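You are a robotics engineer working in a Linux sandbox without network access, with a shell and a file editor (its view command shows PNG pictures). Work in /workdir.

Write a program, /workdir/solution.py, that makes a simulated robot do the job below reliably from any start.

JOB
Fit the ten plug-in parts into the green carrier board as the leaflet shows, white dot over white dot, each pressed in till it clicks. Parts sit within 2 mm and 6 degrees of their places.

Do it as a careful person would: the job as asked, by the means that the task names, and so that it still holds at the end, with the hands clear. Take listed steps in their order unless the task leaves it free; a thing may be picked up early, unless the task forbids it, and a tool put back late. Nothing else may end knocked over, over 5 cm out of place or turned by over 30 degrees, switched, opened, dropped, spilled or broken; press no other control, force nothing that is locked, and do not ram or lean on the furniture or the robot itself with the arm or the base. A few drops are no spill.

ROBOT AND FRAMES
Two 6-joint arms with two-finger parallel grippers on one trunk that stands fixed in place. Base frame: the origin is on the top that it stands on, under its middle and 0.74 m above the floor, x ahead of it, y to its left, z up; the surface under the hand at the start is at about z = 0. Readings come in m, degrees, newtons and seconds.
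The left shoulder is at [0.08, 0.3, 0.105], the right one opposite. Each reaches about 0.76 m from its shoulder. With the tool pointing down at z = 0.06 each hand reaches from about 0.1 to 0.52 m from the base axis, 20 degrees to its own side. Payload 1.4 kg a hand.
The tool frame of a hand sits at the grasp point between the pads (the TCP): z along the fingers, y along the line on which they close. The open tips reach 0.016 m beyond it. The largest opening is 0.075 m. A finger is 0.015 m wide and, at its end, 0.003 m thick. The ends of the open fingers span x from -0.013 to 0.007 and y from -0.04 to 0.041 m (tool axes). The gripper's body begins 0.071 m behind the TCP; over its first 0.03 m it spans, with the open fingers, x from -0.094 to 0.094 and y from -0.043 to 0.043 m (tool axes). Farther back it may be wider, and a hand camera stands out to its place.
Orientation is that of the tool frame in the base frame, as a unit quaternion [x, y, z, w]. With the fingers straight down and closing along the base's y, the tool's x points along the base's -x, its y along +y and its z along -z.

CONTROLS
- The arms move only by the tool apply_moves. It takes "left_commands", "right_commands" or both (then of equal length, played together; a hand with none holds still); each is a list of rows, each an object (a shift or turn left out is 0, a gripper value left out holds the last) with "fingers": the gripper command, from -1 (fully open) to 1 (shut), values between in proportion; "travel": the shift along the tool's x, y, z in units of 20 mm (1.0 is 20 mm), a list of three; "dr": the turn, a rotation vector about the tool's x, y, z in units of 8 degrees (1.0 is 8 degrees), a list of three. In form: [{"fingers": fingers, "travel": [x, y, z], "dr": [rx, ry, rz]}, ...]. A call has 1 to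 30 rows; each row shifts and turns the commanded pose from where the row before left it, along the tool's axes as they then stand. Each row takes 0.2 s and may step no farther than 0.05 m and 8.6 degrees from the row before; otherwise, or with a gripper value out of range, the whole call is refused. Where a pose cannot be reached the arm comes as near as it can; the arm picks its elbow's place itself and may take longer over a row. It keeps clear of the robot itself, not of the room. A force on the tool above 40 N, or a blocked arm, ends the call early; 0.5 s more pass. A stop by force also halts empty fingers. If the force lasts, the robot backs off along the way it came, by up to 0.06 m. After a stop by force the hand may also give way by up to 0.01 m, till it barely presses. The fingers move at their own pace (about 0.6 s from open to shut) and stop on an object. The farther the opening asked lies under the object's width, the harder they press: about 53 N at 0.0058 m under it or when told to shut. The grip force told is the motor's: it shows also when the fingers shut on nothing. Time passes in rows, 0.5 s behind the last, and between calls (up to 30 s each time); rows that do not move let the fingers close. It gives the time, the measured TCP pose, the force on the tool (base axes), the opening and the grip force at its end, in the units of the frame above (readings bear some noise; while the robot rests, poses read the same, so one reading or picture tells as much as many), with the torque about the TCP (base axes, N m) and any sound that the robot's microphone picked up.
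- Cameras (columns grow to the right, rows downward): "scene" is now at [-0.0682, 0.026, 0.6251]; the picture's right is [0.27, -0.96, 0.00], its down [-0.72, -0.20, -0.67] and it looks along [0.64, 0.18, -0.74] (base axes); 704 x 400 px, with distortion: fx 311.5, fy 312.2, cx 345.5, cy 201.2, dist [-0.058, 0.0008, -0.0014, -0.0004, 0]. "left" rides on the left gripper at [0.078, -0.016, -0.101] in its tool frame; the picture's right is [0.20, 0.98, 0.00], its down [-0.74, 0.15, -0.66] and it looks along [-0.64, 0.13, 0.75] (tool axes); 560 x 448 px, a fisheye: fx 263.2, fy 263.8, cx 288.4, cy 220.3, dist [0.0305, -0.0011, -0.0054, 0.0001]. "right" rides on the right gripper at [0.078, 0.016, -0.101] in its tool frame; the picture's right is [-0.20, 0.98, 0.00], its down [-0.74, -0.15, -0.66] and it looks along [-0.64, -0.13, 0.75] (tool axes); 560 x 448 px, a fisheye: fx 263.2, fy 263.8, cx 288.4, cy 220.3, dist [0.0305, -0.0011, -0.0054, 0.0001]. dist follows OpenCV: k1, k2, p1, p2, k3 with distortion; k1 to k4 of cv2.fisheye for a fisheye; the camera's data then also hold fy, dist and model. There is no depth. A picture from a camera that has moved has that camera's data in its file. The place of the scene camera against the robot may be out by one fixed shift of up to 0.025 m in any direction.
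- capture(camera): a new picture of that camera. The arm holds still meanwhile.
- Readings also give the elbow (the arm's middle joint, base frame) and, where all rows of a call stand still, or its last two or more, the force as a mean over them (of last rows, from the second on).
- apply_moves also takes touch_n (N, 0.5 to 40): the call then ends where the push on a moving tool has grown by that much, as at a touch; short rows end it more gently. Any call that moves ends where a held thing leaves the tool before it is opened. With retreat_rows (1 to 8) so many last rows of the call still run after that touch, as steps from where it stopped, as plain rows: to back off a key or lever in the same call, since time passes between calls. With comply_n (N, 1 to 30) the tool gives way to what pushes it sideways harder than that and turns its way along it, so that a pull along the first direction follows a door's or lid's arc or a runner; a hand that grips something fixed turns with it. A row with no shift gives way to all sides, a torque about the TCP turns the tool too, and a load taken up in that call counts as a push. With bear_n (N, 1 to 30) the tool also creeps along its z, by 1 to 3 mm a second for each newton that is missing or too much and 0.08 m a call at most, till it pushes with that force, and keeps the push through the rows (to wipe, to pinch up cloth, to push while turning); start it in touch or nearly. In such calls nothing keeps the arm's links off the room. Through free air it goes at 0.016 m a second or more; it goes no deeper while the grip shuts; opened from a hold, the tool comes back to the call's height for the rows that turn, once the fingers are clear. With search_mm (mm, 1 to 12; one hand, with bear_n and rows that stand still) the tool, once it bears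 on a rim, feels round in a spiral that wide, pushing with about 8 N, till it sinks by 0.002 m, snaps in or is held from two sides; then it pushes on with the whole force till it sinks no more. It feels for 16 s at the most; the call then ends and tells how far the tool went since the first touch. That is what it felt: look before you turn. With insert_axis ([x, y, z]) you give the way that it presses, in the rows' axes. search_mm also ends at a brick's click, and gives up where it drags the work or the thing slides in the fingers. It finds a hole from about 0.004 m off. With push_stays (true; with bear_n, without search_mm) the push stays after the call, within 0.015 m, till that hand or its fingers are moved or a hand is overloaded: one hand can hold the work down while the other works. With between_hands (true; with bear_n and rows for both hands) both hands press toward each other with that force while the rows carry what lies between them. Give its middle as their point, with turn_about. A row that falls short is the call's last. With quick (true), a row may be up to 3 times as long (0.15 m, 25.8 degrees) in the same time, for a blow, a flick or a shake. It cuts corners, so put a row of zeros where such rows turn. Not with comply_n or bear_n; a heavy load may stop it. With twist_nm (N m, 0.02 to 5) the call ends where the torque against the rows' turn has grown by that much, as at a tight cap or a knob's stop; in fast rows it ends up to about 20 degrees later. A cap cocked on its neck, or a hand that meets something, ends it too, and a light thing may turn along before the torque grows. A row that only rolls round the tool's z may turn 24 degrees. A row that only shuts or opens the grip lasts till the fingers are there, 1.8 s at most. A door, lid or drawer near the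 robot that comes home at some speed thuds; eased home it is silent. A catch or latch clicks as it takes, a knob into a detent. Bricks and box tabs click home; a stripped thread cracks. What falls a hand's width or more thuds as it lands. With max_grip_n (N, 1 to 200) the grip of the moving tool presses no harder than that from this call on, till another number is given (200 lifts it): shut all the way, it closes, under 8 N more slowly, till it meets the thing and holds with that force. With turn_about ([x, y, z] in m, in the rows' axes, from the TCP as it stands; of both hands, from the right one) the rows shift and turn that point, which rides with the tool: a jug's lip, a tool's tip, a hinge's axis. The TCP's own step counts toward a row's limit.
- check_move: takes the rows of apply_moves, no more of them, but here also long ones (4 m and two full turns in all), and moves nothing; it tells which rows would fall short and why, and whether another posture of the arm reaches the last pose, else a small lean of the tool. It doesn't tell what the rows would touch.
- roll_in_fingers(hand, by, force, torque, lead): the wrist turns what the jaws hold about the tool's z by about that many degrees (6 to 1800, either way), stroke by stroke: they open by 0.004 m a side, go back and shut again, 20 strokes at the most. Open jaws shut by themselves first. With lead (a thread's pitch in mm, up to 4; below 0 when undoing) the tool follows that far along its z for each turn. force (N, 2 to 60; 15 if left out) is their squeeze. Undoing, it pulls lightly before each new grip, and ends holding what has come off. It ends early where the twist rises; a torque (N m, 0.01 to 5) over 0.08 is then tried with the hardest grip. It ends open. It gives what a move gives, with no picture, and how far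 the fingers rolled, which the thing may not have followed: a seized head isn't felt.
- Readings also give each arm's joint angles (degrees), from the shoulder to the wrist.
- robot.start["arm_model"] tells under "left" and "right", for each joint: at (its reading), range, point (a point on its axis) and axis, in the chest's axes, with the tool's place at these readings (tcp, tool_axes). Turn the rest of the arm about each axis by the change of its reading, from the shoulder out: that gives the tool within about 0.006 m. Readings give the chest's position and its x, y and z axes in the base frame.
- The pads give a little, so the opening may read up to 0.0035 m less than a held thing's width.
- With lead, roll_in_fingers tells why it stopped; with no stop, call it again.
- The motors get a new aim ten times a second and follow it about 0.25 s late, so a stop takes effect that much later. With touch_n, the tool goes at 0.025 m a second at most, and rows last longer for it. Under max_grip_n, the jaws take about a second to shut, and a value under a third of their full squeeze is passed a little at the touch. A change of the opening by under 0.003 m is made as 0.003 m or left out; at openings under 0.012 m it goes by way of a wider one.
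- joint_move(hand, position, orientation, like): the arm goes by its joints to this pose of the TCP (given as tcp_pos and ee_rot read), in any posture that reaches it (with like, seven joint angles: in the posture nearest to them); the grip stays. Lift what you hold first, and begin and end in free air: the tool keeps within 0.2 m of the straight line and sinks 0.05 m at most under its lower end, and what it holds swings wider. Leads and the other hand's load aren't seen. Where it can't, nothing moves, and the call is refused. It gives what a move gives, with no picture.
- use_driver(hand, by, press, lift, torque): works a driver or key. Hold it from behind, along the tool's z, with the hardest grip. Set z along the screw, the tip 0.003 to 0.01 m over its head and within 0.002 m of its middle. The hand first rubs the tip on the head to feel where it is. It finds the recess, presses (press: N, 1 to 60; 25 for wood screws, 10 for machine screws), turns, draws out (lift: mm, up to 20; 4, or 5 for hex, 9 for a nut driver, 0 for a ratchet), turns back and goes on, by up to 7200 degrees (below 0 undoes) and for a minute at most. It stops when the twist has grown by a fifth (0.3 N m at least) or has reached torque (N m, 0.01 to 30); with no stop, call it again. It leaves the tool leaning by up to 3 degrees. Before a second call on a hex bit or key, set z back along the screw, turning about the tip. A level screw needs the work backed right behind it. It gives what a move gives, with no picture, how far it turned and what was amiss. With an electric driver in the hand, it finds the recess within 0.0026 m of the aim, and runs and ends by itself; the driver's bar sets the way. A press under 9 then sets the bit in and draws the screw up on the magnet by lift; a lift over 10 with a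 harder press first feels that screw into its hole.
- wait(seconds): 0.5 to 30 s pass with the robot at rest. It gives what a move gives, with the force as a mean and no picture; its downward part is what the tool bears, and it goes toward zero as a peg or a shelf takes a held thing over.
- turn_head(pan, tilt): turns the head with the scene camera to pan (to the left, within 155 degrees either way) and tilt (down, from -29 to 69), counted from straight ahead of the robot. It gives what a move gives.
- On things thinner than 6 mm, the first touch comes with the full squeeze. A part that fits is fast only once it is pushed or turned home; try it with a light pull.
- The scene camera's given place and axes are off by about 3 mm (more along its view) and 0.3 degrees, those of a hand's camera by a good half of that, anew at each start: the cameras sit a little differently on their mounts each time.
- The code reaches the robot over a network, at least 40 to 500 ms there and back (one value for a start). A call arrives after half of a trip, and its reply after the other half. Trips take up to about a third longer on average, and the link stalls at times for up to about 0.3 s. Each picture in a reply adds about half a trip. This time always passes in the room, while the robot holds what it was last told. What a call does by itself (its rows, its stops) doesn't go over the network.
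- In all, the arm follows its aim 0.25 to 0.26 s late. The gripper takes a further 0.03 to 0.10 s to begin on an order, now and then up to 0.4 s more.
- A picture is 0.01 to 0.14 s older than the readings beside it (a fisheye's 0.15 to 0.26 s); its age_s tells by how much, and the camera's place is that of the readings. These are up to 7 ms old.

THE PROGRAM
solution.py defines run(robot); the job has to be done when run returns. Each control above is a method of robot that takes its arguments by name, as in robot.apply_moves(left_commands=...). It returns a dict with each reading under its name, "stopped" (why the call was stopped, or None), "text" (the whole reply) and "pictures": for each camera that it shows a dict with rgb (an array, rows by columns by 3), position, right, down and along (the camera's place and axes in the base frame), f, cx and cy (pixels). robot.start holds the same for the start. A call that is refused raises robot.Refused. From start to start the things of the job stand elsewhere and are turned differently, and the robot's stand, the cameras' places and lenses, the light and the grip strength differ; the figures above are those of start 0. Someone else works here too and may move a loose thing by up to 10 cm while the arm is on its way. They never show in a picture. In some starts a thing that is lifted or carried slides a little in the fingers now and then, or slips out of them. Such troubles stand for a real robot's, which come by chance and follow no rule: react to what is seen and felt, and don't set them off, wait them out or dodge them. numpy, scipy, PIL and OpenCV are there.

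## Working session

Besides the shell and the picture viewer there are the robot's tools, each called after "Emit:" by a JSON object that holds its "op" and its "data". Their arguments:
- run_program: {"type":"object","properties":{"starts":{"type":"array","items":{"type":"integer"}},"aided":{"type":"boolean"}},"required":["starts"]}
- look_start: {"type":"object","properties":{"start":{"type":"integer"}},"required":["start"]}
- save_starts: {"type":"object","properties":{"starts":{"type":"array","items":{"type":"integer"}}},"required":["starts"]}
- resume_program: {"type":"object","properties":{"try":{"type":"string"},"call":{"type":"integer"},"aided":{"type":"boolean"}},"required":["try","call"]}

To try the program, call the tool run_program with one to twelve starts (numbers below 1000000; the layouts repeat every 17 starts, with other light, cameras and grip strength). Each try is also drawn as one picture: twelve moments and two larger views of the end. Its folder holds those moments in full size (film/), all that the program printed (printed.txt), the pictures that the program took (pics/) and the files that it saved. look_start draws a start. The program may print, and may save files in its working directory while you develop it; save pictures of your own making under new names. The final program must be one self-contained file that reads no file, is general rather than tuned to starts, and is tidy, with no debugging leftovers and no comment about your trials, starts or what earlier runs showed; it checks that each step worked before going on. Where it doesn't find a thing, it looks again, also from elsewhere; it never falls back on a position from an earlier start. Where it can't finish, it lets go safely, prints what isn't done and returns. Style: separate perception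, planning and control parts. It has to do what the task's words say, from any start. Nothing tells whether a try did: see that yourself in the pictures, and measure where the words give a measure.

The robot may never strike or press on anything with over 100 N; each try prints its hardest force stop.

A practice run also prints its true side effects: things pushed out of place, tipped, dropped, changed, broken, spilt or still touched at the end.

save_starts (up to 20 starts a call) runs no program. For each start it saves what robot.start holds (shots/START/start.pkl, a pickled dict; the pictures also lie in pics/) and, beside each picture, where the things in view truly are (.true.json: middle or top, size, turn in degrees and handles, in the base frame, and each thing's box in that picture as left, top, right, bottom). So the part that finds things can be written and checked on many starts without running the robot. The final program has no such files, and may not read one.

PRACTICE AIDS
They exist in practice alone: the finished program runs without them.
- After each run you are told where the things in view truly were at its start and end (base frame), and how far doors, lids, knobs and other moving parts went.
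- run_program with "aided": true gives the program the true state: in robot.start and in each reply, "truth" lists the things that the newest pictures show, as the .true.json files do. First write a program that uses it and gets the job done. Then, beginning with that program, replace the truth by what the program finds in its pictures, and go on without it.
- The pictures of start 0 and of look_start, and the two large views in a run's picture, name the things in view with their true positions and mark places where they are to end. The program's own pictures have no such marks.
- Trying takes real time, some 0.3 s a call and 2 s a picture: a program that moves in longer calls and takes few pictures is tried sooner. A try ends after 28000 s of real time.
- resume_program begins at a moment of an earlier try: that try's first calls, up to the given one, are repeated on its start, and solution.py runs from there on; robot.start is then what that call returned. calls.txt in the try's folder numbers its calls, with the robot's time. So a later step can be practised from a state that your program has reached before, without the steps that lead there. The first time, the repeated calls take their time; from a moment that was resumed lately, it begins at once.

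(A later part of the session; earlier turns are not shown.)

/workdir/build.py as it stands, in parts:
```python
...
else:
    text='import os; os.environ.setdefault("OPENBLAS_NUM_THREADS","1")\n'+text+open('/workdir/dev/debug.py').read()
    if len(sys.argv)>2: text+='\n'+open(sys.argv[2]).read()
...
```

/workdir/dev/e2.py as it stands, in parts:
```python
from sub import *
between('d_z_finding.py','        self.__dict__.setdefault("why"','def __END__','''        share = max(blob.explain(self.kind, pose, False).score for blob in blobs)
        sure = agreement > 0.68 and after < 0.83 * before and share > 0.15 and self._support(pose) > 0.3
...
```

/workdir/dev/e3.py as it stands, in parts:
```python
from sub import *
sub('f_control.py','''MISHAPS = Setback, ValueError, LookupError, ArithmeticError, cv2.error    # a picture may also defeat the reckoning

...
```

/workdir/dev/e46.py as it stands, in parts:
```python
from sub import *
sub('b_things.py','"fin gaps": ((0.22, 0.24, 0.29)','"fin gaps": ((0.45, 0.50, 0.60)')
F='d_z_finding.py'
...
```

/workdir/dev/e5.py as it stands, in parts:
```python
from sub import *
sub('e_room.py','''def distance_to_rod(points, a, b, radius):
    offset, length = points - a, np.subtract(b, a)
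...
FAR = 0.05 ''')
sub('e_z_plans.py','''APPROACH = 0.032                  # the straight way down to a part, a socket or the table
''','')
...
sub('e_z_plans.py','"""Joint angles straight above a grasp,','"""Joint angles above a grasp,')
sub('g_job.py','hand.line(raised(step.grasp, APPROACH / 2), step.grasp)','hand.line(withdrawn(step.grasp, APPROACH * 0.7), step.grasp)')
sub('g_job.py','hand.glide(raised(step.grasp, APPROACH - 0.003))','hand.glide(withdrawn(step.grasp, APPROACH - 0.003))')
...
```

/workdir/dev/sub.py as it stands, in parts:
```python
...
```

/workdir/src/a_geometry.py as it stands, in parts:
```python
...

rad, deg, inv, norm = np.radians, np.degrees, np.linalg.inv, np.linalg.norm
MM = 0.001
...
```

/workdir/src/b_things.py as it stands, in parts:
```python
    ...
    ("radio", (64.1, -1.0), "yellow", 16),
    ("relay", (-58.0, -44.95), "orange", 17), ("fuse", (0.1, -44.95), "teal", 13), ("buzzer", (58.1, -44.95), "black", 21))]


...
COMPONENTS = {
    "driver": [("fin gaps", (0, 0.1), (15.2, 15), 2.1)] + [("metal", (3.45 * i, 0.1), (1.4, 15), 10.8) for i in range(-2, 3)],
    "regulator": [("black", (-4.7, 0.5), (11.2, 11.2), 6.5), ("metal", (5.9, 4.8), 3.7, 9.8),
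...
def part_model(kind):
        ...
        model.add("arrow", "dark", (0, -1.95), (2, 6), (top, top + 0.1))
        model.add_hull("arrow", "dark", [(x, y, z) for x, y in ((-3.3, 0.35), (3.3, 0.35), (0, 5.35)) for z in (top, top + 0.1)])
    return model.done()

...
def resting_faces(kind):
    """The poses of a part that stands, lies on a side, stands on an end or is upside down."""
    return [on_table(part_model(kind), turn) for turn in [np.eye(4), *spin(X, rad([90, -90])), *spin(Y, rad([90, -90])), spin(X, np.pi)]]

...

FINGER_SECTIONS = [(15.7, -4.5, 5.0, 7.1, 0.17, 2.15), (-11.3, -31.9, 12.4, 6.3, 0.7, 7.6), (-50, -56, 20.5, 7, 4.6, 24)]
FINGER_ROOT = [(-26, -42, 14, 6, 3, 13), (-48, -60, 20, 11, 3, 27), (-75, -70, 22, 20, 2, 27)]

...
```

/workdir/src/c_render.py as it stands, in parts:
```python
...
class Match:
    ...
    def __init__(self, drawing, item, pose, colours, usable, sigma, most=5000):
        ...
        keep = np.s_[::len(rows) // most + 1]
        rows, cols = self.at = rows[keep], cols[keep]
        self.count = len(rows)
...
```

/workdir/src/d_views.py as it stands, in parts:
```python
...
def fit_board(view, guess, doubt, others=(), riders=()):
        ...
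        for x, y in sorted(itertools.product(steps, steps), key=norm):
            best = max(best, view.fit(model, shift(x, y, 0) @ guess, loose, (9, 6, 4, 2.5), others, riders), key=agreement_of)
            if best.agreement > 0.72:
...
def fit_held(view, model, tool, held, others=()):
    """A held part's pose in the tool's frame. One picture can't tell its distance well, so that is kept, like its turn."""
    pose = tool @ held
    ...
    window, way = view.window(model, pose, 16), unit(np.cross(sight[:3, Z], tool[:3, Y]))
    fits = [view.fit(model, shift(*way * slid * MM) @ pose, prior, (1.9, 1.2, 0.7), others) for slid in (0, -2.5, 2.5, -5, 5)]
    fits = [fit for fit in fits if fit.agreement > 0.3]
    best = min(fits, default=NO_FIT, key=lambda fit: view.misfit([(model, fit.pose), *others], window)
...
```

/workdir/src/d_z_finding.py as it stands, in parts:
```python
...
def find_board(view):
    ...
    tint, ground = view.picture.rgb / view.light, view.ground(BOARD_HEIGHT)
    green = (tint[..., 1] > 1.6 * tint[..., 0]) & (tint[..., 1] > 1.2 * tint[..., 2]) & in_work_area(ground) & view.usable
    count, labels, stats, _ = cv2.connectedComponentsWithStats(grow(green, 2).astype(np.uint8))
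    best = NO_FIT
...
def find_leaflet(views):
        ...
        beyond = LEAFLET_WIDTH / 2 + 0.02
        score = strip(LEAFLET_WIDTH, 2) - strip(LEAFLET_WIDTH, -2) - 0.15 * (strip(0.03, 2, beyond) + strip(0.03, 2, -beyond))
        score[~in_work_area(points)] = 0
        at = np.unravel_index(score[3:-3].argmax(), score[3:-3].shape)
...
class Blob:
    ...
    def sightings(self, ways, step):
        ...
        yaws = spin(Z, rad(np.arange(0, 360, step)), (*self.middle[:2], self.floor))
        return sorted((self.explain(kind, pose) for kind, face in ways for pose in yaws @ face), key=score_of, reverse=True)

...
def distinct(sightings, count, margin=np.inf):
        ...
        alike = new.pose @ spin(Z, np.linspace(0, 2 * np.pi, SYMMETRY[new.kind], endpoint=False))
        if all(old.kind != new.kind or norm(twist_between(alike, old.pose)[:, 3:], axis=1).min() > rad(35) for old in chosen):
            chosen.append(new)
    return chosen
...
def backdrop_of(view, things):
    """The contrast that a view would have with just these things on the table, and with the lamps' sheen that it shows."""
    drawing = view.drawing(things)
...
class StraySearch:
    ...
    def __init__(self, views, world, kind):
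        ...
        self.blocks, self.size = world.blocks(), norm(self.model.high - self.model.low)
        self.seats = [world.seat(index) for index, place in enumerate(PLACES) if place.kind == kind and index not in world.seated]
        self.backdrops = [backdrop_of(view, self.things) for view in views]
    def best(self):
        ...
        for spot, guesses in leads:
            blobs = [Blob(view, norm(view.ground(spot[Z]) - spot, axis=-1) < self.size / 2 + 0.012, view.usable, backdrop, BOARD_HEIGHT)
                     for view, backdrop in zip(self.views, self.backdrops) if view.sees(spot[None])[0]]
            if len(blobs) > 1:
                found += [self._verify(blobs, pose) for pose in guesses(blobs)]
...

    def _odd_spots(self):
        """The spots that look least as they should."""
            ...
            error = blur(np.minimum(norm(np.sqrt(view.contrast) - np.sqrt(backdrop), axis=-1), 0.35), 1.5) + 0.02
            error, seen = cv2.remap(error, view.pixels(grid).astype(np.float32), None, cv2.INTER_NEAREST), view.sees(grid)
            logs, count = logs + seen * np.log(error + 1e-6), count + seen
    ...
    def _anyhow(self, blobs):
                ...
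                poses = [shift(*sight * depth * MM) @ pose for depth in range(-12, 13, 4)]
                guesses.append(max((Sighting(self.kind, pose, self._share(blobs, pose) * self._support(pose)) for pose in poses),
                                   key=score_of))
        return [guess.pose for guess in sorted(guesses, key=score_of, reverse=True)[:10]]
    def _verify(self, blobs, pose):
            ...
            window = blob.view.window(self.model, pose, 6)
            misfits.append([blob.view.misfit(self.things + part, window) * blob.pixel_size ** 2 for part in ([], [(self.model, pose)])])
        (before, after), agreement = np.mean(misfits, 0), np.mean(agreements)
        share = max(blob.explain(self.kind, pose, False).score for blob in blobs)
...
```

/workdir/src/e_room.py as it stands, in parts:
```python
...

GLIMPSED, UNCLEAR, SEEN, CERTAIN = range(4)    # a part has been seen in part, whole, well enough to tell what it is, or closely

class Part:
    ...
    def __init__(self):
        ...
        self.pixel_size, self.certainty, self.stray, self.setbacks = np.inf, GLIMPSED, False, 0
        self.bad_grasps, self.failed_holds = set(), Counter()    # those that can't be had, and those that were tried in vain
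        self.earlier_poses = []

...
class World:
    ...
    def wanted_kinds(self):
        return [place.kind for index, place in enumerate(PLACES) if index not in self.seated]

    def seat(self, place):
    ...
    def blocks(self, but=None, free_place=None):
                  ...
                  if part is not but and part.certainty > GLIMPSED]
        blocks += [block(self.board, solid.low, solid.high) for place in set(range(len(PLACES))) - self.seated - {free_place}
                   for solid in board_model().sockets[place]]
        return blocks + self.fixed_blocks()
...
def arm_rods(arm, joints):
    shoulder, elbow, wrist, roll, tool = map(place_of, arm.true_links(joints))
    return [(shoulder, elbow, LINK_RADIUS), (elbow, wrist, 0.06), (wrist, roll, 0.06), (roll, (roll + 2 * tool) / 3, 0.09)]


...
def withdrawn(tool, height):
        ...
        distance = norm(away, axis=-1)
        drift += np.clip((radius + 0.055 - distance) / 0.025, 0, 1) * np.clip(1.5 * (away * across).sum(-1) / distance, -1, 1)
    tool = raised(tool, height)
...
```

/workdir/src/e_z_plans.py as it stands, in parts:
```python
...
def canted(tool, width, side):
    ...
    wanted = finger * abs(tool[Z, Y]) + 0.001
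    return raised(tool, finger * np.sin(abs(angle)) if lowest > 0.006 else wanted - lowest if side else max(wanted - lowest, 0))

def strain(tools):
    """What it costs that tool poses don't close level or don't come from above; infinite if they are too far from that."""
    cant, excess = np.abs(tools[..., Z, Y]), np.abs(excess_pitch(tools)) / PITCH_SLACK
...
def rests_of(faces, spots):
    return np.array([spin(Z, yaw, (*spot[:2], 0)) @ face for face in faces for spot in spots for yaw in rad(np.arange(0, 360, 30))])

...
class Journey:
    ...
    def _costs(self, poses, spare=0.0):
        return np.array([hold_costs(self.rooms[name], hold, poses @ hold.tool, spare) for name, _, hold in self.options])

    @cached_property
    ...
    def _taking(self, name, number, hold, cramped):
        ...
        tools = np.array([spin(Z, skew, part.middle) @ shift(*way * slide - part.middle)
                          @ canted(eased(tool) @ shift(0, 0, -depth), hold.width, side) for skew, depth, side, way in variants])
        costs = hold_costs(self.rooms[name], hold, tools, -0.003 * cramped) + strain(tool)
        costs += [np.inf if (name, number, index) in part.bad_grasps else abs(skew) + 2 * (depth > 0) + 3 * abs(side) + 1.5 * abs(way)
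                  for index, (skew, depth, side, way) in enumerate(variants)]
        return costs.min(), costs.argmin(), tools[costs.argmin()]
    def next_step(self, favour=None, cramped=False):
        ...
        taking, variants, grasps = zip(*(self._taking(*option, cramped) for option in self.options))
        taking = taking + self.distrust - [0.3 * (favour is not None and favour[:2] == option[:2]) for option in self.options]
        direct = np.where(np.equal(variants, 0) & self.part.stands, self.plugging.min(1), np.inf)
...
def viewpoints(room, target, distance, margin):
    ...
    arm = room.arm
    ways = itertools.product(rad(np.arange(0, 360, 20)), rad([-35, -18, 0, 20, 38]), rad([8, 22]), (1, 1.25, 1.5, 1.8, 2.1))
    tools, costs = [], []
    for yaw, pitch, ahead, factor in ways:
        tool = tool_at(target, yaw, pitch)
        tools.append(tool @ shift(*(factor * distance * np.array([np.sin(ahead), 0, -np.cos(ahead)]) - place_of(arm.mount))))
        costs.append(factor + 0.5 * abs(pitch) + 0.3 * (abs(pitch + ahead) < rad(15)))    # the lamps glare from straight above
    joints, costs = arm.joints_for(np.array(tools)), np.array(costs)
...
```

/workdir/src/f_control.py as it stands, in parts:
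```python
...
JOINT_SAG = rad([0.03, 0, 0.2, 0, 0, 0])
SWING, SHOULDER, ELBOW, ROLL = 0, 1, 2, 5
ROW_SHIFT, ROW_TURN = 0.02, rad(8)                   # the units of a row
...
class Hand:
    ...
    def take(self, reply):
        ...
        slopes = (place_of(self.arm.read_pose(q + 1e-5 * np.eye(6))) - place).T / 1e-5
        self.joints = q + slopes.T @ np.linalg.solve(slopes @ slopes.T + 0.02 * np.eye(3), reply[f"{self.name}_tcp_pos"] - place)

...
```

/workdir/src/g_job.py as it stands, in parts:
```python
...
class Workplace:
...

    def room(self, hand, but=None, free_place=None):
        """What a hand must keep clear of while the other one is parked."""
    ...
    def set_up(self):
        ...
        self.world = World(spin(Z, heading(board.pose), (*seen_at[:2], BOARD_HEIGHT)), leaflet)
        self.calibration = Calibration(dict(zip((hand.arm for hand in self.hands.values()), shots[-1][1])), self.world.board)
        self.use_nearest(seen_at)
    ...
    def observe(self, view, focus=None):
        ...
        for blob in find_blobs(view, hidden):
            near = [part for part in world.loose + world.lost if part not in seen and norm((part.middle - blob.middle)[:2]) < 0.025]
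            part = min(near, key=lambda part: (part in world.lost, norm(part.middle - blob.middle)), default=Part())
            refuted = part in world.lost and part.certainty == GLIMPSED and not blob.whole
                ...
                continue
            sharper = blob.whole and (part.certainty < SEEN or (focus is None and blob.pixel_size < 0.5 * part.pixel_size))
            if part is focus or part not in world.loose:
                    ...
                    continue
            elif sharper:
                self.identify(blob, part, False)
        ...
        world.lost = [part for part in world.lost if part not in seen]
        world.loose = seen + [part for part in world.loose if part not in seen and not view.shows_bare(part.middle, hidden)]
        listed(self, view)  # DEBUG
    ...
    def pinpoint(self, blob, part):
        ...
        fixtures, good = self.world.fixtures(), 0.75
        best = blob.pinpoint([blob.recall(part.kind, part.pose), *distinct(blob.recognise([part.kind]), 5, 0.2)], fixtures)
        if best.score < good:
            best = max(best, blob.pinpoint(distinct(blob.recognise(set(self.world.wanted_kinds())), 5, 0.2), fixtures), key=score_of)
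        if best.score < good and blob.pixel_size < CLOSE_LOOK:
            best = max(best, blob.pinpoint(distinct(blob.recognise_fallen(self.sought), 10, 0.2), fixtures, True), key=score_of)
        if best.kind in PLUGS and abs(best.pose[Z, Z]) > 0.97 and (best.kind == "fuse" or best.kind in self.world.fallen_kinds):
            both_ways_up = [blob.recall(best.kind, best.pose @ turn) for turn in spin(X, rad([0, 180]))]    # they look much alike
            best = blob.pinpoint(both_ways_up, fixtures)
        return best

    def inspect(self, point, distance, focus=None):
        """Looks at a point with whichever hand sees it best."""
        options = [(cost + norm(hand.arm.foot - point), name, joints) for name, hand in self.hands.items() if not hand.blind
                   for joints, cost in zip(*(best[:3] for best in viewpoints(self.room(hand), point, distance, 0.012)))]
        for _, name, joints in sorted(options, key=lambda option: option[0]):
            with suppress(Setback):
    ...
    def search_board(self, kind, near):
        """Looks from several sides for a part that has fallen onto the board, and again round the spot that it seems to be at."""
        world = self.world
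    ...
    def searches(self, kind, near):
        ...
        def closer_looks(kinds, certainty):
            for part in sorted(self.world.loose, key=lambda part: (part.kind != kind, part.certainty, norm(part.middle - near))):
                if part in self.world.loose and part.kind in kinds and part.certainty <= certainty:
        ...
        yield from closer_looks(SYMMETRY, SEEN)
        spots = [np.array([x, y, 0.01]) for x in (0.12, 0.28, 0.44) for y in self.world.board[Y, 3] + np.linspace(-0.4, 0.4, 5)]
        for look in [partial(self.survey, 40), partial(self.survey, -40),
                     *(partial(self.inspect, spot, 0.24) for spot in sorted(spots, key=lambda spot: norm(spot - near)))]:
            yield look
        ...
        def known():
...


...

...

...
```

```bash
cd /workdir/dev; cat > /tmp/tidy.py <<'EOF'
import sys; sys.path.insert(0, '/workdir/dev')
from sub import sub
sub('a_geometry.py', 'rad, deg, inv, norm = np.radians, np.degrees, np.linalg.inv, np.linalg.norm',
    'rad, inv, norm = np.radians, np.linalg.inv, np.linalg.norm\ndeg = np.degrees  # DEBUG')
sub('f_control.py', 'SWING, SHOULDER, ELBOW, ROLL = 0, 1, 2, 5', 'SHOULDER, ROLL = 1, 5                                # joint numbers')
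sub('c_render.py', 'rows, cols = self.at = rows[keep], cols[keep]', 'rows, cols = rows[keep], cols[keep]')
sub('d_z_finding.py', '    count, labels, stats, _ = cv2.connected', '    _, labels, stats, _ = cv2.connected')

f = 'b_things.py'
sub(f, '''("fuse", (0.1, -44.95), "teal", 13), ("buzzer", (58.1, -44.95), "black", 21))]''',
    '''("fuse", (0.1, -44.95), "teal", 13),\n    ("buzzer", (58.1, -44.95), "black", 21))]''')
sub(f, '''    "driver": [("fin gaps", (0, 0.1), (15.2, 15), 2.1)] + [("metal", (3.45 * i, 0.1), (1.4, 15), 10.8) for i in range(-2, 3)],''',
    '''    "driver": [("fin gaps", (0, 0.1), (15.2, 15), 2.1),\n               *(("metal", (3.45 * i, 0.1), (1.4, 15), 10.8) for i in range(-2, 3))],''')
sub(f, '''        model.add_hull("arrow", "dark", [(x, y, z) for x, y in ((-3.3, 0.35), (3.3, 0.35), (0, 5.35)) for z in (top, top + 0.1)])''',
    '''        head = (-3.3, 0.35), (3.3, 0.35), (0, 5.35)\n        model.add_hull("arrow", "dark", [(x, y, z) for x, y in head for z in (top, top + 0.1)])''')
sub(f, '''    return [on_table(part_model(kind), turn) for turn in [np.eye(4), *spin(X, rad([90, -90])), *spin(Y, rad([90, -90])), spin(X, np.pi)]]''',
    '''    turns = [np.eye(4), *spin(X, rad([90, -90])), *spin(Y, rad([90, -90])), spin(X, np.pi)]\n    return [on_table(part_model(kind), turn) for turn in turns]''')
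sub(f, '''(-11.3, -31.9, 12.4, 6.3, 0.7, 7.6), (-50, -56''', '''(-11.3, -31.9, 12.4, 6.3, 0.7, 7.6),\n                   (-50, -56''')

f = 'd_views.py'
sub(f, '''            best = max(best, view.fit(model, shift(x, y, 0) @ guess, loose, (9, 6, 4, 2.5), others, riders), key=agreement_of)''',
    '''            rough = view.fit(model, shift(x, y, 0) @ guess, loose, (9, 6, 4, 2.5), others, riders)\n            best = max(best, rough, key=agreement_of)''')
sub(f, '''prior, (1.9, 1.2, 0.7), others) for slid in (0, -2.5, 2.5, -5, 5)]''', '''prior, (1.9, 1.2, 0.7), others)\n            for slid in (0, -2.5, 2.5, -5, 5)]''')
sub(f, '''"""A held part's pose in the tool's frame. One picture can't tell its distance well, so that is kept, like its turn."""''',
    '''"""A held part's pose in the tool's frame. Its turn is kept, and its distance, which one picture tells badly."""''')

f = 'd_z_finding.py'
sub(f, '''    green = (tint[..., 1] > 1.6 * tint[..., 0]) & (tint[..., 1] > 1.2 * tint[..., 2]) & in_work_area(ground) & view.usable''',
    '''    green = (tint[..., 1] > 1.6 * tint[..., 0]) & (tint[..., 1] > 1.2 * tint[..., 2])\n    green &= in_work_area(ground) & view.usable''')
sub(f, '''        score = strip(LEAFLET_WIDTH, 2) - strip(LEAFLET_WIDTH, -2) - 0.15 * (strip(0.03, 2, beyond) + strip(0.03, 2, -beyond))''',
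    '''        score = strip(LEAFLET_WIDTH, 2) - strip(LEAFLET_WIDTH, -2)\n        score -= 0.15 * (strip(0.03, 2, beyond) + strip(0.03, 2, -beyond))''')
sub(f, '''        return sorted((self.explain(kind, pose) for kind, face in ways for pose in yaws @ face), key=score_of, reverse=True)''',
    '''        sightings = [self.explain(kind, pose) for kind, face in ways for pose in yaws @ face]\n        return sorted(sightings, key=score_of, reverse=True)''')
sub(f, '''.min() > rad(35) for old in chosen):''', '''.min() > rad(35)\n               for old in chosen):''')
sub(f, '''"""The contrast that a view would have with just these things on the table, and with the lamps' sheen that it shows."""''',
    '''"""The contrast that a view would have with just these things on the table, and with the sheen that it shows."""''')
sub(f, '''for index, place in enumerate(PLACES) if place.kind == kind and index not in world.seated]''',
    '''for index, place in enumerate(PLACES)\n                      if place.kind == kind and index not in world.seated]''')
sub(f, '''            blobs = [Blob(view, norm(view.ground(spot[Z]) - spot, axis=-1) < self.size / 2 + 0.012, view.usable, backdrop, BOARD_HEIGHT)
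                     for view, backdrop in zip(self.views, self.backdrops) if view.sees(spot[None])[0]]
''', '''            blobs = self._blobs_round(spot)
''')
sub(f, '''    def _odd_spots(self):''', '''    def _blobs_round(self, spot):
        """The patch round a spot, in each view that has it."""
        radius = self.size / 2 + 0.012
        return [Blob(view, norm(view.ground(spot[Z]) - spot, axis=-1) < radius, view.usable, backdrop, BOARD_HEIGHT)
                for view, backdrop in zip(self.views, self.backdrops) if view.sees(spot[None])[0]]

    def _odd_spots(self):''')
sub(f, '''            error, seen = cv2.remap(error, view.pixels(grid).astype(np.float32), None, cv2.INTER_NEAREST), view.sees(grid)''',
    '''            error = cv2.remap(error, view.pixels(grid).astype(np.float32), None, cv2.INTER_NEAREST)\n            seen = view.sees(grid)''')
sub(f, '''                guesses.append(max((Sighting(self.kind, pose, self._share(blobs, pose) * self._support(pose)) for pose in poses),
                                   key=score_of))''', '''                guesses.append(max((Sighting(self.kind, pose, self._share(blobs, pose) * self._support(pose))
                                    for pose in poses), key=score_of))''')
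sub(f, ''' * blob.pixel_size ** 2 for part in ([], [(self.model, pose)])])''', ''' * blob.pixel_size ** 2\n                            for part in ([], [(self.model, pose)])])''')

f = 'e_room.py'
sub(f, '''GLIMPSED, UNCLEAR, SEEN, CERTAIN = range(4)    # a part has been seen in part, whole, well enough to tell what it is, or closely''',
    '''# A part has been seen in part, whole, well enough to tell what it is, or closely.\nGLIMPSED, UNCLEAR, SEEN, CERTAIN = range(4)''')
sub(f, '''        self.bad_grasps, self.failed_holds = set(), Counter()    # those that can't be had, and those that were tried in vain
        self.earlier_poses = []''', '''        self.bad_grasps = set()          # those that can't be had
        self.failed_holds = Counter()    # those that were tried in vain
        self.earlier_poses = []''')
sub(f, '''        blocks += [block(self.board, solid.low, solid.high) for place in set(range(len(PLACES))) - self.seated - {free_place}
                   for solid in board_model().sockets[place]]''', '''        empty = set(range(len(PLACES))) - self.seated - {free_place}
        blocks += [block(self.board, solid.low, solid.high) for place in empty for solid in board_model().sockets[place]]''')
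sub(f, '''(wrist, roll, 0.06), (roll, (roll + 2 * tool) / 3, 0.09)]''', '''(wrist, roll, 0.06),\n            (roll, (roll + 2 * tool) / 3, 0.09)]''')
sub(f, '''        drift += np.clip((radius + 0.055 - distance) / 0.025, 0, 1) * np.clip(1.5 * (away * across).sum(-1) / distance, -1, 1)''',
    '''        nearness = np.clip((radius + 0.055 - distance) / 0.025, 0, 1)\n        drift += nearness * np.clip(1.5 * (away * across).sum(-1) / distance, -1, 1)''')

f = 'e_z_plans.py'
sub(f, '''    return raised(tool, finger * np.sin(abs(angle)) if lowest > 0.006 else wanted - lowest if side else max(wanted - lowest, 0))''',
    '''    if lowest > 0.006:\n        return raised(tool, finger * np.sin(abs(angle)))\n    return raised(tool, wanted - lowest if side else max(wanted - lowest, 0))''')
sub(f, '''"""What it costs that tool poses don't close level or don't come from above; infinite if they are too far from that."""''',
    '''"""What it costs that tool poses don't close level or don't come from above; infinite if they are too far off."""''')
sub(f, '''    return np.array([spin(Z, yaw, (*spot[:2], 0)) @ face for face in faces for spot in spots for yaw in rad(np.arange(0, 360, 30))])''',
    '''    yaws = rad(np.arange(0, 360, 30))\n    return np.array([spin(Z, yaw, (*spot[:2], 0)) @ face for face in faces for spot in spots for yaw in yaws])''')
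sub(f, '''poses @ hold.tool, spare) for name, _, hold in self.options])''', '''poses @ hold.tool, spare)\n                         for name, _, hold in self.options])''')
sub(f, '''hold.width, side) for skew, depth, side, way in variants])''', '''hold.width, side)\n                          for skew, depth, side, way in variants])''')
sub(f, '''in part.bad_grasps else abs(skew) + 2''', '''in part.bad_grasps\n                  else abs(skew) + 2''')
sub(f, '''        taking = taking + self.distrust - [0.3 * (favour is not None and favour[:2] == option[:2]) for option in self.options]''',
    '''        favoured = np.array([favour is not None and favour[:2] == option[:2] for option in self.options])\n        taking = taking + self.distrust - 0.3 * favoured''')
sub(f, '''rad([8, 22]), (1, 1.25, 1.5, 1.8, 2.1))''', '''rad([8, 22]),\n                             (1, 1.25, 1.5, 1.8, 2.1))''')
sub(f, '''        tool = tool_at(target, yaw, pitch)
        tools.append(tool @ shift(*(factor * distance * np.array([np.sin(ahead), 0, -np.cos(ahead)]) - place_of(arm.mount))))
        costs.append(factor + 0.5 * abs(pitch) + 0.3 * (abs(pitch + ahead) < rad(15)))    # the lamps glare from straight above''',
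'''        eye = factor * distance * np.array([np.sin(ahead), 0, -np.cos(ahead)])
        tools.append(tool_at(target, yaw, pitch) @ shift(*(eye - place_of(arm.mount))))
        glare = abs(pitch + ahead) < rad(15)    # the lamps shine from straight above
        costs.append(factor + 0.5 * abs(pitch) + 0.3 * glare)''')

sub('f_control.py', '''        self.joints = q + slopes.T @ np.linalg.solve(slopes @ slopes.T + 0.02 * np.eye(3), reply[f"{self.name}_tcp_pos"] - place)''',
    '''        error = reply[f"{self.name}_tcp_pos"] - place\n        self.joints = q + slopes.T @ np.linalg.solve(slopes @ slopes.T + 0.02 * np.eye(3), error)''')

f = 'g_job.py'
sub(f, '''        self.calibration = Calibration(dict(zip((hand.arm for hand in self.hands.values()), shots[-1][1])), self.world.board)''',
    '''        start_joints = {hand.arm: joints for hand, joints in zip(self.hands.values(), shots[-1][1])}\n        self.calibration = Calibration(start_joints, self.world.board)''')
sub(f, '''world.loose + world.lost if part not in seen and norm((part.middle''', '''world.loose + world.lost\n                    if part not in seen and norm((part.middle''')
sub(f, '''            sharper = blob.whole and (part.certainty < SEEN or (focus is None and blob.pixel_size < 0.5 * part.pixel_size))''',
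    '''            closer = focus is None and blob.pixel_size < 0.5 * part.pixel_size''')
sub(f, '''            elif sharper:''', '''            elif blob.whole and (closer or part.certainty < SEEN):''')
sub(f, '''for part in world.loose if part not in seen and not view.shows_bare''', '''for part in world.loose\n                              if part not in seen and not view.shows_bare''')
sub(f, '''        best = blob.pinpoint([blob.recall(part.kind, part.pose), *distinct(blob.recognise([part.kind]), 5, 0.2)], fixtures)
        if best.score < good:
            best = max(best, blob.pinpoint(distinct(blob.recognise(set(self.world.wanted_kinds())), 5, 0.2), fixtures), key=score_of)
        if best.score < good and blob.pixel_size < CLOSE_LOOK:
            best = max(best, blob.pinpoint(distinct(blob.recognise_fallen(self.sought), 10, 0.2), fixtures, True), key=score_of)
        if best.kind in PLUGS and abs(best.pose[Z, Z]) > 0.97 and (best.kind == "fuse" or best.kind in self.world.fallen_kinds):
            both_ways_up = [blob.recall(best.kind, best.pose @ turn) for turn in spin(X, rad([0, 180]))]    # they look much alike
            best = blob.pinpoint(both_ways_up, fixtures)
        return best
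''', '''        expected = [blob.recall(part.kind, part.pose), *distinct(blob.recognise([part.kind]), 5, 0.2)]
        best = blob.pinpoint(expected, fixtures)
        if best.score < good:
            others = distinct(blob.recognise(set(self.world.wanted_kinds())), 5, 0.2)
            best = max(best, blob.pinpoint(others, fixtures), key=score_of)
        if best.score < good and blob.pixel_size < CLOSE_LOOK:
            tumbled = distinct(blob.recognise_fallen(self.sought), 10, 0.2)
            best = max(best, blob.pinpoint(tumbled, fixtures, True), key=score_of)
        may_be_flipped = best.kind == "fuse" or (best.kind in PLUGS and best.kind in self.world.fallen_kinds)
        if may_be_flipped and abs(best.pose[Z, Z]) > 0.97:    # it looks much the same either way up
            best = blob.pinpoint([blob.recall(best.kind, best.pose @ turn) for turn in spin(X, rad([0, 180]))], fixtures)
        return best
''')
sub(f, '''        options = [(cost + norm(hand.arm.foot - point), name, joints) for name, hand in self.hands.items() if not hand.blind
                   for joints, cost in zip(*(best[:3] for best in viewpoints(self.room(hand), point, distance, 0.012)))]
''', '''        options = []
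        for hand in self.able_hands():
            postures, costs = viewpoints(self.room(hand), point, distance, 0.012)
            options += [(cost + norm(hand.arm.foot - point), hand.name, joints) for joints, cost in zip(postures, costs[:3])]
''')
sub(f, '''    def room(self, hand, but=None''', '''    def able_hands(self):
        return [hand for hand in self.hands.values() if not hand.blind]

    def room(self, hand, but=None''')
sub(f, '''"""Looks from several sides for a part that has fallen onto the board, and again round the spot that it seems to be at."""''',
    '''"""Looks from several sides for a part that has fallen onto the board, and again round where it seems to be."""''')
sub(f, '''            for part in sorted(self.world.loose, key=lambda part: (part.kind != kind, part.certainty, norm(part.middle - near))):''',
    '''            for part in sorted(self.world.loose, key=lambda p: (p.kind != kind, p.certainty, norm(p.middle - near))):''')
sub(f, '''        spots = [np.array([x, y, 0.01]) for x in (0.12, 0.28, 0.44) for y in self.world.board[Y, 3] + np.linspace(-0.4, 0.4, 5)]
        for look in [partial(self.survey, 40), partial(self.survey, -40),
                     *(partial(self.inspect, spot, 0.24) for spot in sorted(spots, key=lambda spot: norm(spot - near)))]:
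''', '''        across = self.world.board[Y, 3] + np.linspace(-0.4, 0.4, 5)
        spots = [np.array([x, y, 0.01]) for x in (0.12, 0.28, 0.44) for y in across]
        spots.sort(key=lambda spot: norm(spot - near))
        for look in [partial(self.survey, 40), partial(self.survey, -40),
                     *(partial(self.inspect, spot, 0.24) for spot in spots)]:
''')
sub(f, '''"""A loose part of a kind, or None. It is sought if none is known, or if one has fallen and may be in the way."""''',
    '''"""A loose part of a kind, or None. It is sought if none is known, or if a fallen one may be in the way."""''')
sub(f, '''        return min(known(), key=lambda part: (part.setbacks // 3, not part.stray, norm(part.middle - near)), default=None)''',
    '''        return min(known(), key=lambda part: (part.setbacks // 3, not part.stray, norm(part.middle - near)),\n                   default=None)''')
sub(f, '''        missing = [place for place in ORDER if self.world is None or place not in self.world.seated]
        print("Not fitted: " + ", ".join(PLACES[place].kind for place in missing) if missing else "All ten parts are fitted.")''',
'''        missing = [PLACES[place].kind for place in ORDER if self.world is None or place not in self.world.seated]
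        print("Not fitted: " + ", ".join(missing) if missing else "All ten parts are fitted.")''')
sub(f, '''            rooms = {name: self.room(hand, part, None if part.stray else place) for name, hand in self.hands.items() if not hand.blind}''',
    '''            rooms = {hand.name: self.room(hand, part, None if part.stray else place) for hand in self.able_hands()}''')
sub(f, '''        self.set_down(grip, nearest_rest(self.world, self.room(hand, part), part, hold._replace(tool=inv(grip.held)), hand.pose))''',
    '''        as_held = hold._replace(tool=inv(grip.held))\n        self.set_down(grip, nearest_rest(self.world, self.room(hand, part), part, as_held, hand.pose))''')
EOF
python /tmp/tidy.py; cd ..; awk 'length > 120 && !/# DEBUG/ {print FILENAME":"FNR": "$0}' src/*.py; python build.py final; diff <(cat old/src_v9/*.py) <(cat src/*.py) | grep -c '^>'
```

```text
src/e_room.py:103:         blocks += [block(self.board, solid.low, solid.high) for place in empty for solid in board_model().sockets[place]]
src/g_job.py:192:             best = blob.pinpoint([blob.recall(best.kind, best.pose @ turn) for turn in spin(X, rad([0, 180]))], fixtures)
src/g_job.py:200:             options += [(cost + norm(hand.arm.foot - point), hand.name, joints) for joints, cost in zip(postures, costs[:3])]
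2479 lines
114
```

```bash
cd /workdir/dev; cat > /tmp/tidy2.py <<'EOF'
import sys; sys.path.insert(0, '/workdir/dev')
from sub import sub
sub('e_room.py', '''solid.high) for place in empty for solid in board_model().sockets[place]]''', '''solid.high)\n                   for place in empty for solid in board_model().sockets[place]]''')
sub('g_job.py', '''            best = blob.pinpoint([blob.recall(best.kind, best.pose @ turn) for turn in spin(X, rad([0, 180]))], fixtures)''',
 '''            both_ways_up = [blob.recall(best.kind, best.pose @ turn) for turn in spin(X, rad([0, 180]))]\n            best = blob.pinpoint(both_ways_up, fixtures)''')
sub('g_job.py', '''hand.name, joints) for joints, cost in zip(postures, costs[:3])]''', '''hand.name, joints)\n                        for joints, cost in zip(postures, costs[:3])]''')
EOF
python /tmp/tidy2.py; cd ..; python build.py final; awk 'length > 120' solution.py | wc -l; python - <<'EOF'
import sys; sys.path.insert(0,'/workdir')
import solution
print('imports ok')
EOF
rm -rf __pycache__; sed -n 1,30p solution.py; cat dev/lib.py | head -30
```

```text
2482 lines
0
imports ok
"""Fits the ten plug-in parts into the green carrier board."""

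import itertools
import re
from collections import Counter, namedtuple
from contextlib import suppress
from functools import cached_property, lru_cache, partial

import cv2
import numpy as np
from scipy import sparse
from scipy.optimize import least_squares
from scipy.spatial import ConvexHull
from scipy.spatial.transform import Rotation


# =============================================================================
# GEOMETRY
# =============================================================================

rad, inv, norm = np.radians, np.linalg.inv, np.linalg.norm
MM = 0.001
X, Y, Z = range(3)
UP = np.array([0.0, 0.0, 1.0])


def frame(rotation=np.eye(3), at=(0, 0, 0)):
    pose = np.eye(4)
    pose[:3, :3], pose[:3, 3] = rotation, at
    return pose
import os; os.environ.setdefault("OPENBLAS_NUM_THREADS","1")
import sys, glob, pickle, time, json
sys.path.insert(0,'/workdir/dev')
for _f in sorted(glob.glob('/workdir/src/*.py')): exec(compile(open(_f).read(),_f,'exec'))
from base import sheet,label,zoom
np.set_printoptions(precision=3, suppress=True, linewidth=170)
def pics(run): return [x for x in pickle.load(open(f'/workdir/runs/{run}/log.pkl','rb')) if x[0]=='pic']
def u8(x,k=1): 
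    x=np.clip(x*255,0,255).astype(np.uint8)
    return cv2.resize(x,None,fx=k,fy=k,interpolation=cv2.INTER_CUBIC) if k!=1 else x
SC=np.r_[[1000]*3,[57.296]*3]
NAMES={'motor driver module':'driver','regulator module':'regulator','processor module':'processor','motion sensor module':'sensor','radio module':'radio','power relay':'relay','fuse cartridge':'fuse','round buzzer':'buzzer'}

def load(run):
    run=min(glob.glob(f'/workdir/runs/{run}*'),key=len)
    L=pickle.load(open(run+'/log.pkl','rb'))
    for h in SIDES:
        fs=sorted((f for f in glob.glob(f'{run}/pics/*_{h}.png') if not os.path.basename(f).startswith('000')),key=lambda f:int(os.path.basename(f).split('_')[0]))
        es=[e for e in L['log'] if e['h']==h]
        for e,f in zip(es[::-1],fs[::-1]) if len(fs)==len(es) else zip(es,fs): e['file']=f
    return L
def entry(L,n): return next(e for e in L['log'] if e['n']==n)
def view_of(e):
    d=dict(e['data']); 
    d['rgb']=cv2.imread(e['file'])[...,::-1]
    arm=Arm(e['h']); arm.mount=e['mount']
    pic=Picture(d); op=round(max(e['opening'],0)/MM,1)
    bulk = Drawing(pic, [(gripper_bulk(round(op)), inv(arm.mount))], (0, 0, *pic.size), 1)
    return View(pic,e['camera'],pic.valid & ~grow(bulk.cover(0) > 0, 3),[(finger_model(op),e['tool'])])
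def overlay(view,items,centre,half=60,k=4,only=None):
```

```bash
cd /workdir; cp solution.py old/final_v9.py
```

```text
(no output)
```

Emit:
{"op": "run_program", "data": {"starts": [238,239,240,241,242,243,244,245,246]}}

```text
start 238: the program ran to its end; ended at 878 s after 455 calls; force stops 1, the hardest at 40 N; side effects: none; picture: runs/044_start238/film.png
truly, at the start (base frame, m): motor driver module middle [0.454, 0.183, 0.011], turned 81.0 degrees; motor driver module middle [0.312, 0.427, 0.011], turned -140.0 degrees; motor driver module middle [0.205, -0.064, 0.011], turned 59.0 degrees; regulator module middle [0.136, 0.222, 0.01], turned 90.0 degrees; processor module middle [0.298, 0.009, 0.007], turned 168.0 degrees; motion sensor module middle [0.09, 0.462, 0.009], turned 8.0 degrees; radio module middle [0.188, 0.226, 0.01], turned -91.0 degrees; power relay middle [0.156, 0.295, 0.009], turned 177.0 degrees; fuse cartridge middle [0.359, 0.343, 0.005], turned 67.0 degrees; round buzzer middle [0.46, 0.044, 0.009], turned -158.0 degrees; leaflet middle [0.599, 0.219, 0.133], turned -93.0 degrees
truly, at the end (base frame, m): motor driver module middle [0.361, 0.262, 0.028], turned -89.0 degrees; motor driver module middle [0.361, 0.216, 0.028], turned -90.0 degrees; motor driver module middle [0.361, 0.17, 0.028], turned -90.0 degrees; regulator module middle [0.361, 0.121, 0.028], turned -90.0 degrees; processor module middle [0.315, 0.248, 0.025], turned -90.0 degrees; motion sensor module middle [0.315, 0.182, 0.027], turned -90.0 degrees; radio module middle [0.315, 0.126, 0.028], turned -90.0 degrees; power relay middle [0.271, 0.248, 0.03], turned 90.0 degrees; fuse cartridge middle [0.271, 0.19,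 0.028], turned -90.0 degrees; round buzzer middle [0.271, 0.132, 0.026], turned -38.0 degrees
All ten parts are fitted.

start 239: the program ran to its end; ended at 874 s after 490 calls; force stops 0; side effects: none; picture: runs/044_start239/film.png
truly, at the start (base frame, m): motor driver module middle [0.328, 0.174, 0.011], turned 88.0 degrees; motor driver module middle [0.148, 0.246, 0.011], turned -128.0 degrees; motor driver module middle [0.281, -0.234, 0.011], turned -136.0 degrees; regulator module middle [0.08, -0.028, 0.01], turned -45.0 degrees; processor module middle [0.342, -0.29, 0.007], turned 20.0 degrees; motion sensor module middle [0.375, -0.139, 0.009], turned -56.0 degrees; radio module middle [0.413, -0.021, 0.01], turned 116.0 degrees; power relay middle [0.364, -0.206, 0.009], turned 20.0 degrees; fuse cartridge middle [0.397, 0.037, 0.005], turned 106.0 degrees; round buzzer middle [0.203, -0.193, 0.009], turned -145.0 degrees; leaflet middle [0.551, 0.002, 0.133], turned -88.0 degrees
truly, at the end (base frame, m): motor driver module middle [0.311, 0.062, 0.028], turned -90.0 degrees; motor driver module middle [0.311, -0.03, 0.028], turned -90.0 degrees; motor driver module middle [0.311, 0.016, 0.028], turned -90.0 degrees; regulator module middle [0.311, -0.079, 0.028], turned -90.0 degrees; processor module middle [0.265, 0.048, 0.025], turned -90.0 degrees; motion sensor module middle [0.265, -0.018, 0.027], turned -90.0 degrees; radio module middle [0.265, -0.074, 0.028], turned -90.0 degrees; power relay middle [0.221, 0.048, 0.03], turned 90.0 degrees; fuse cartridge middle [0.221, -0.01, 0.028], turned -90.0 degrees; round buzzer middle [0.221, -0.068, 0.026], turned -176.0 degrees
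All ten parts are fitted.

start 240: the program ran to its end; ended at 683 s after 416 calls; force stops 0; side effects: none; picture: runs/044_start240/film.png
truly, at the start (base frame, m): motor driver module middle [0.291, 0.455, 0.011], turned 102.0 degrees; motor driver module middle [0.16, 0.228, 0.011], turned -16.0 degrees; motor driver module middle [0.072, 0.114, 0.011], turned -62.0 degrees; regulator module middle [0.463, 0.439, 0.01], turned -69.0 degrees; processor module middle [0.134, 0.447, 0.007], turned -33.0 degrees; motion sensor module middle [0.103, 0.57, 0.009], turned 53.0 degrees; radio module middle [0.174, 0.003, 0.01], turned -177.0 degrees; power relay middle [0.456, 0.208, 0.009], turned -12.0 degrees; fuse cartridge middle [0.482, 0.493, 0.005], turned -63.0 degrees; round buzzer middle [0.415, 0.105, 0.009], turned 65.0 degrees; leaflet middle [0.613, 0.294, 0.133], turned -89.0 degrees
truly, at the end (base frame, m): motor driver module middle [0.361, 0.362, 0.028], turned -90.0 degrees; motor driver module middle [0.361, 0.316, 0.028], turned -90.0 degrees; motor driver module middle [0.361, 0.27, 0.028], turned -90.0 degrees; regulator module middle [0.361, 0.221, 0.028], turned -90.0 degrees; processor module middle [0.315, 0.348, 0.025], turned -90.0 degrees; motion sensor module middle [0.315, 0.282, 0.027], turned -90.0 degrees; radio module middle [0.315, 0.226, 0.028], turned -90.0 degrees; power relay middle [0.271, 0.348, 0.03], turned 89.0 degrees; fuse cartridge middle [0.271, 0.29, 0.028], turned -90.0 degrees; round buzzer middle [0.271, 0.232, 0.026], turned 96.0 degrees
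All ten parts are fitted.

start 241: the program ran to its end; ended at 882 s after 531 calls; force stops 0; side effects: none; picture: runs/044_start241/film.png
truly, at the start (base frame, m): motor driver module middle [0.421, 0.38, 0.011], turned -156.0 degrees; motor driver module middle [0.119, 0.133, 0.011], turned 112.0 degrees; motor driver module middle [0.416, -0.091, 0.011], turned 100.0 degrees; regulator module middle [0.299, 0.334, 0.01], turned -69.0 degrees; processor module middle [0.121, -0.133, 0.007], turned 94.0 degrees; motion sensor module middle [0.159, 0.214, 0.009], turned 79.0 degrees; radio module middle [0.35, 0.266, 0.01], turned 77.0 degrees; power relay middle [0.168, 0.054, 0.009], turned 115.0 degrees; round buzzer middle [0.204, -0.061, 0.009], turned 90.0 degrees; leaflet middle [0.612, 0.07, 0.133], turned -90.0 degrees
truly, at the end (base frame, m): motor driver module middle [0.361, 0.162, 0.028], turned -90.0 degrees; motor driver module middle [0.361, 0.07, 0.028], turned -90.0 degrees; motor driver module middle [0.361, 0.116, 0.028], turned -90.0 degrees; regulator module middle [0.361, 0.021, 0.028], turned -90.0 degrees; processor module middle [0.315, 0.148, 0.025], turned -90.0 degrees; motion sensor module middle [0.315, 0.082, 0.027], turned -90.0 degrees; radio module middle [0.315, 0.026, 0.028], turned -90.0 degrees; power relay middle [0.271, 0.148, 0.03], turned -90.0 degrees; fuse cartridge middle [0.271, 0.09, 0.028], turned -90.0 degrees; round buzzer middle [0.271, 0.032, 0.026], turned 61.0 degrees
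All ten parts are fitted.

start 242: the program ran to its end; ended at 910 s after 538 calls; force stops 0; side effects: none; picture: runs/044_start242/film.png
truly, at the start (base frame, m): motor driver module middle [0.438, 0.19, 0.011], turned 96.0 degrees; motor driver module middle [0.183, 0.24, 0.011], turned -175.0 degrees; motor driver module middle [0.424, -0.142, 0.011], turned 36.0 degrees; regulator module middle [0.333, -0.093, 0.01], turned -92.0 degrees; processor module middle [0.175, 0.006, 0.007], turned 48.0 degrees; motion sensor module middle [0.418, 0.323, 0.009], turned -1.0 degrees; radio module middle [0.138, -0.179, 0.01], turned -37.0 degrees; power relay middle [0.436, 0.083, 0.009], turned -44.0 degrees; fuse cartridge middle [0.362, 0.237, 0.005], turned 78.0 degrees; round buzzer middle [0.236, -0.108, 0.009], turned 26.0 degrees; leaflet middle [0.594, 0.005, 0.133], turned -96.0 degrees
truly, at the end (base frame, m): motor driver module middle [0.361, 0.162, 0.028], turned -90.0 degrees; motor driver module middle [0.361, 0.116, 0.028], turned -90.0 degrees; motor driver module middle [0.361, 0.07, 0.028], turned -90.0 degrees; regulator module middle [0.361, 0.021, 0.028], turned -90.0 degrees; processor module middle [0.315, 0.148, 0.025], turned -90.0 degrees; motion sensor module middle [0.315, 0.082, 0.027], turned -90.0 degrees; radio module middle [0.315, 0.026, 0.028], turned -90.0 degrees; power relay middle [0.271, 0.148, 0.03], turned 90.0 degrees; fuse cartridge middle [0.271, 0.09, 0.028], turned -90.0 degrees; round buzzer middle [0.271, 0.032, 0.026], turned -125.0 degrees
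All ten parts are fitted.

start 243: the program ran to its end; ended at 1033 s after 627 calls; force stops 0; side effects: none; picture: runs/044_start243/film.png
truly, at the start (base frame, m): motor driver module middle [0.445, 0.041, 0.011], turned 91.0 degrees; motor driver module middle [0.514, 0.354, 0.011], turned 39.0 degrees; motor driver module middle [0.447, -0.179, 0.011], turned -94.0 degrees; regulator module middle [0.467, 0.16, 0.01], turned -159.0 degrees; processor module middle [0.131, -0.074, 0.007], turned -33.0 degrees; motion sensor module middle [0.162, 0.102, 0.009], turned -27.0 degrees; radio module middle [0.452, 0.098, 0.01], turned -148.0 degrees; power relay middle [0.272, -0.238, 0.009], turned 60.0 degrees; fuse cartridge middle [0.143, 0.059, 0.005], turned -27.0 degrees; round buzzer middle [0.204, -0.112, 0.009], turned -62.0 degrees; leaflet middle [0.611, 0.09, 0.133], turned -90.0 degrees
truly, at the end (base frame, m): motor driver module middle [0.361, 0.162, 0.028], turned -90.0 degrees; motor driver module middle [0.361, 0.116, 0.028], turned -90.0 degrees; motor driver module middle [0.361, 0.07, 0.028], turned -91.0 degrees; regulator module middle [0.361, 0.021, 0.028], turned -90.0 degrees; processor module middle [0.315, 0.148, 0.025], turned -90.0 degrees; motion sensor module middle [0.315, 0.082, 0.027], turned -90.0 degrees; radio module middle [0.315, 0.026, 0.028], turned -90.0 degrees; power relay middle [0.271, 0.148, 0.03], turned -91.0 degrees; fuse cartridge middle [0.271, 0.09, 0.028], turned 90.0 degrees; round buzzer middle [0.271, 0.032, 0.026], turned 149.0 degrees
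All ten parts are fitted.

start 244: the program ran to its end; ended at 1036 s after 531 calls; force stops 0; side effects: none; picture: runs/044_start244/film.png
truly, at the start (base frame, m): motor driver module middle [0.129, -0.169, 0.011], turned -113.0 degrees; motor driver module middle [0.385, 0.164, 0.011], turned -126.0 degrees; motor driver module middle [0.198, -0.15, 0.011], turned -30.0 degrees; regulator module middle [0.125, 0.209, 0.01], turned 67.0 degrees; processor module middle [0.171, -0.015, 0.007], turned -165.0 degrees; motion sensor module middle [0.264, 0.21, 0.009], turned 171.0 degrees; radio module middle [0.477, -0.104, 0.01], turned 108.0 degrees; power relay middle [0.236, -0.28, 0.009], turned 17.0 degrees; fuse cartridge middle [0.143, 0.124, 0.005], turned 72.0 degrees; round buzzer middle [0.221, -0.22, 0.009], turned 50.0 degrees; leaflet middle [0.617, -0.009, 0.133], turned -90.0 degrees
truly, at the end (base frame, m): motor driver module middle [0.361, 0.016, 0.028], turned -90.0 degrees; motor driver module middle [0.361, -0.03, 0.028], turned -90.0 degrees; motor driver module middle [0.361, 0.062, 0.028], turned -90.0 degrees; regulator module middle [0.361, -0.079, 0.028], turned -90.0 degrees; processor module middle [0.315, 0.048, 0.025], turned -90.0 degrees; motion sensor module middle [0.315, -0.018, 0.027], turned -90.0 degrees; radio module middle [0.315, -0.074, 0.028], turned -91.0 degrees; power relay middle [0.271, 0.048, 0.03], turned -91.0 degrees; fuse cartridge middle [0.271, -0.01, 0.028], turned -90.0 degrees; round buzzer middle [0.271, -0.068, 0.026], turned 22.0 degrees
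All ten parts are fitted.

start 245: the program ran to its end; ended at 1020 s after 567 calls; force stops 1, the hardest at 40 N; side effects: none; picture: runs/044_start245/film.png
truly, at the start (base frame, m): motor driver module middle [0.284, 0.17, 0.011], turned -119.0 degrees; motor driver module middle [0.102, 0.169, 0.011], turned -100.0 degrees; motor driver module middle [0.379, -0.23, 0.011], turned 154.0 degrees; regulator module middle [0.16, -0.04, 0.01], turned 28.0 degrees; processor module middle [0.439, -0.183, 0.007], turned -64.0 degrees; motion sensor module middle [0.472, 0.266, 0.009], turned 94.0 degrees; radio module middle [0.264, -0.295, 0.01], turned 169.0 degrees; power relay middle [0.318, -0.276, 0.009], turned 121.0 degrees; fuse cartridge middle [0.445, 0.115, 0.005], turned 96.0 degrees; round buzzer middle [0.268, -0.22, 0.009], turned 124.0 degrees; leaflet middle [0.605, -0.07, 0.133], turned -88.0 degrees
truly, at the end (base frame, m): motor driver module middle [0.361, 0.062, 0.028], turned -90.0 degrees; motor driver module middle [0.361, -0.03, 0.028], turned -90.0 degrees; motor driver module middle [0.361, 0.016, 0.028], turned -90.0 degrees; regulator module middle [0.361, -0.079, 0.028], turned -90.0 degrees; processor module middle [0.315, 0.048, 0.025], turned -90.0 degrees; motion sensor module middle [0.315, -0.018, 0.027], turned -90.0 degrees; radio module middle [0.315, -0.074, 0.028], turned -90.0 degrees; power relay middle [0.271, 0.048, 0.03], turned -90.0 degrees; fuse cartridge middle [0.271, -0.01, 0.028], turned -90.0 degrees; round buzzer middle [0.271, -0.068, 0.026], turned 154.0 degrees
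All ten parts are fitted.

start 246: the program ran to its end; ended at 860 s after 546 calls; force stops 0; side effects: none; picture: runs/044_start246/film.png
truly, at the start (base frame, m): motor driver module middle [0.299, 0.547, 0.011], turned 99.0 degrees; motor driver module middle [0.421, 0.313, 0.011], turned 31.0 degrees; motor driver module middle [0.307, 0.093, 0.011], turned -92.0 degrees; regulator module middle [0.119, 0.448, 0.01], turned 84.0 degrees; processor module middle [0.349, 0.019, 0.007], turned -58.0 degrees; motion sensor module middle [0.326, 0.599, 0.009], turned 85.0 degrees; radio module middle [0.188, 0.219, 0.01], turned 110.0 degrees; power relay middle [0.122, 0.078, 0.009], turned 67.0 degrees; fuse cartridge middle [0.454, 0.248, 0.005], turned -33.0 degrees; round buzzer middle [0.364, 0.115, 0.009], turned 113.0 degrees; leaflet middle [0.61, 0.315, 0.133], turned -92.0 degrees
truly, at the end (base frame, m): motor driver module middle [0.361, 0.316, 0.028], turned -90.0 degrees; motor driver module middle [0.361, 0.27, 0.028], turned -90.0 degrees; motor driver module middle [0.361, 0.362, 0.028], turned -90.0 degrees; regulator module middle [0.361, 0.221, 0.028], turned -90.0 degrees; processor module middle [0.315, 0.348, 0.025], turned -90.0 degrees; motion sensor module middle [0.315, 0.282, 0.027], turned -90.0 degrees; radio module middle [0.315, 0.226, 0.028], turned -90.0 degrees; power relay middle [0.271, 0.348, 0.03], turned -90.0 degrees; fuse cartridge middle [0.271, 0.29, 0.028], turned 90.0 degrees; round buzzer middle [0.271, 0.232, 0.026], turned -67.0 degrees
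All ten parts are fitted.
```

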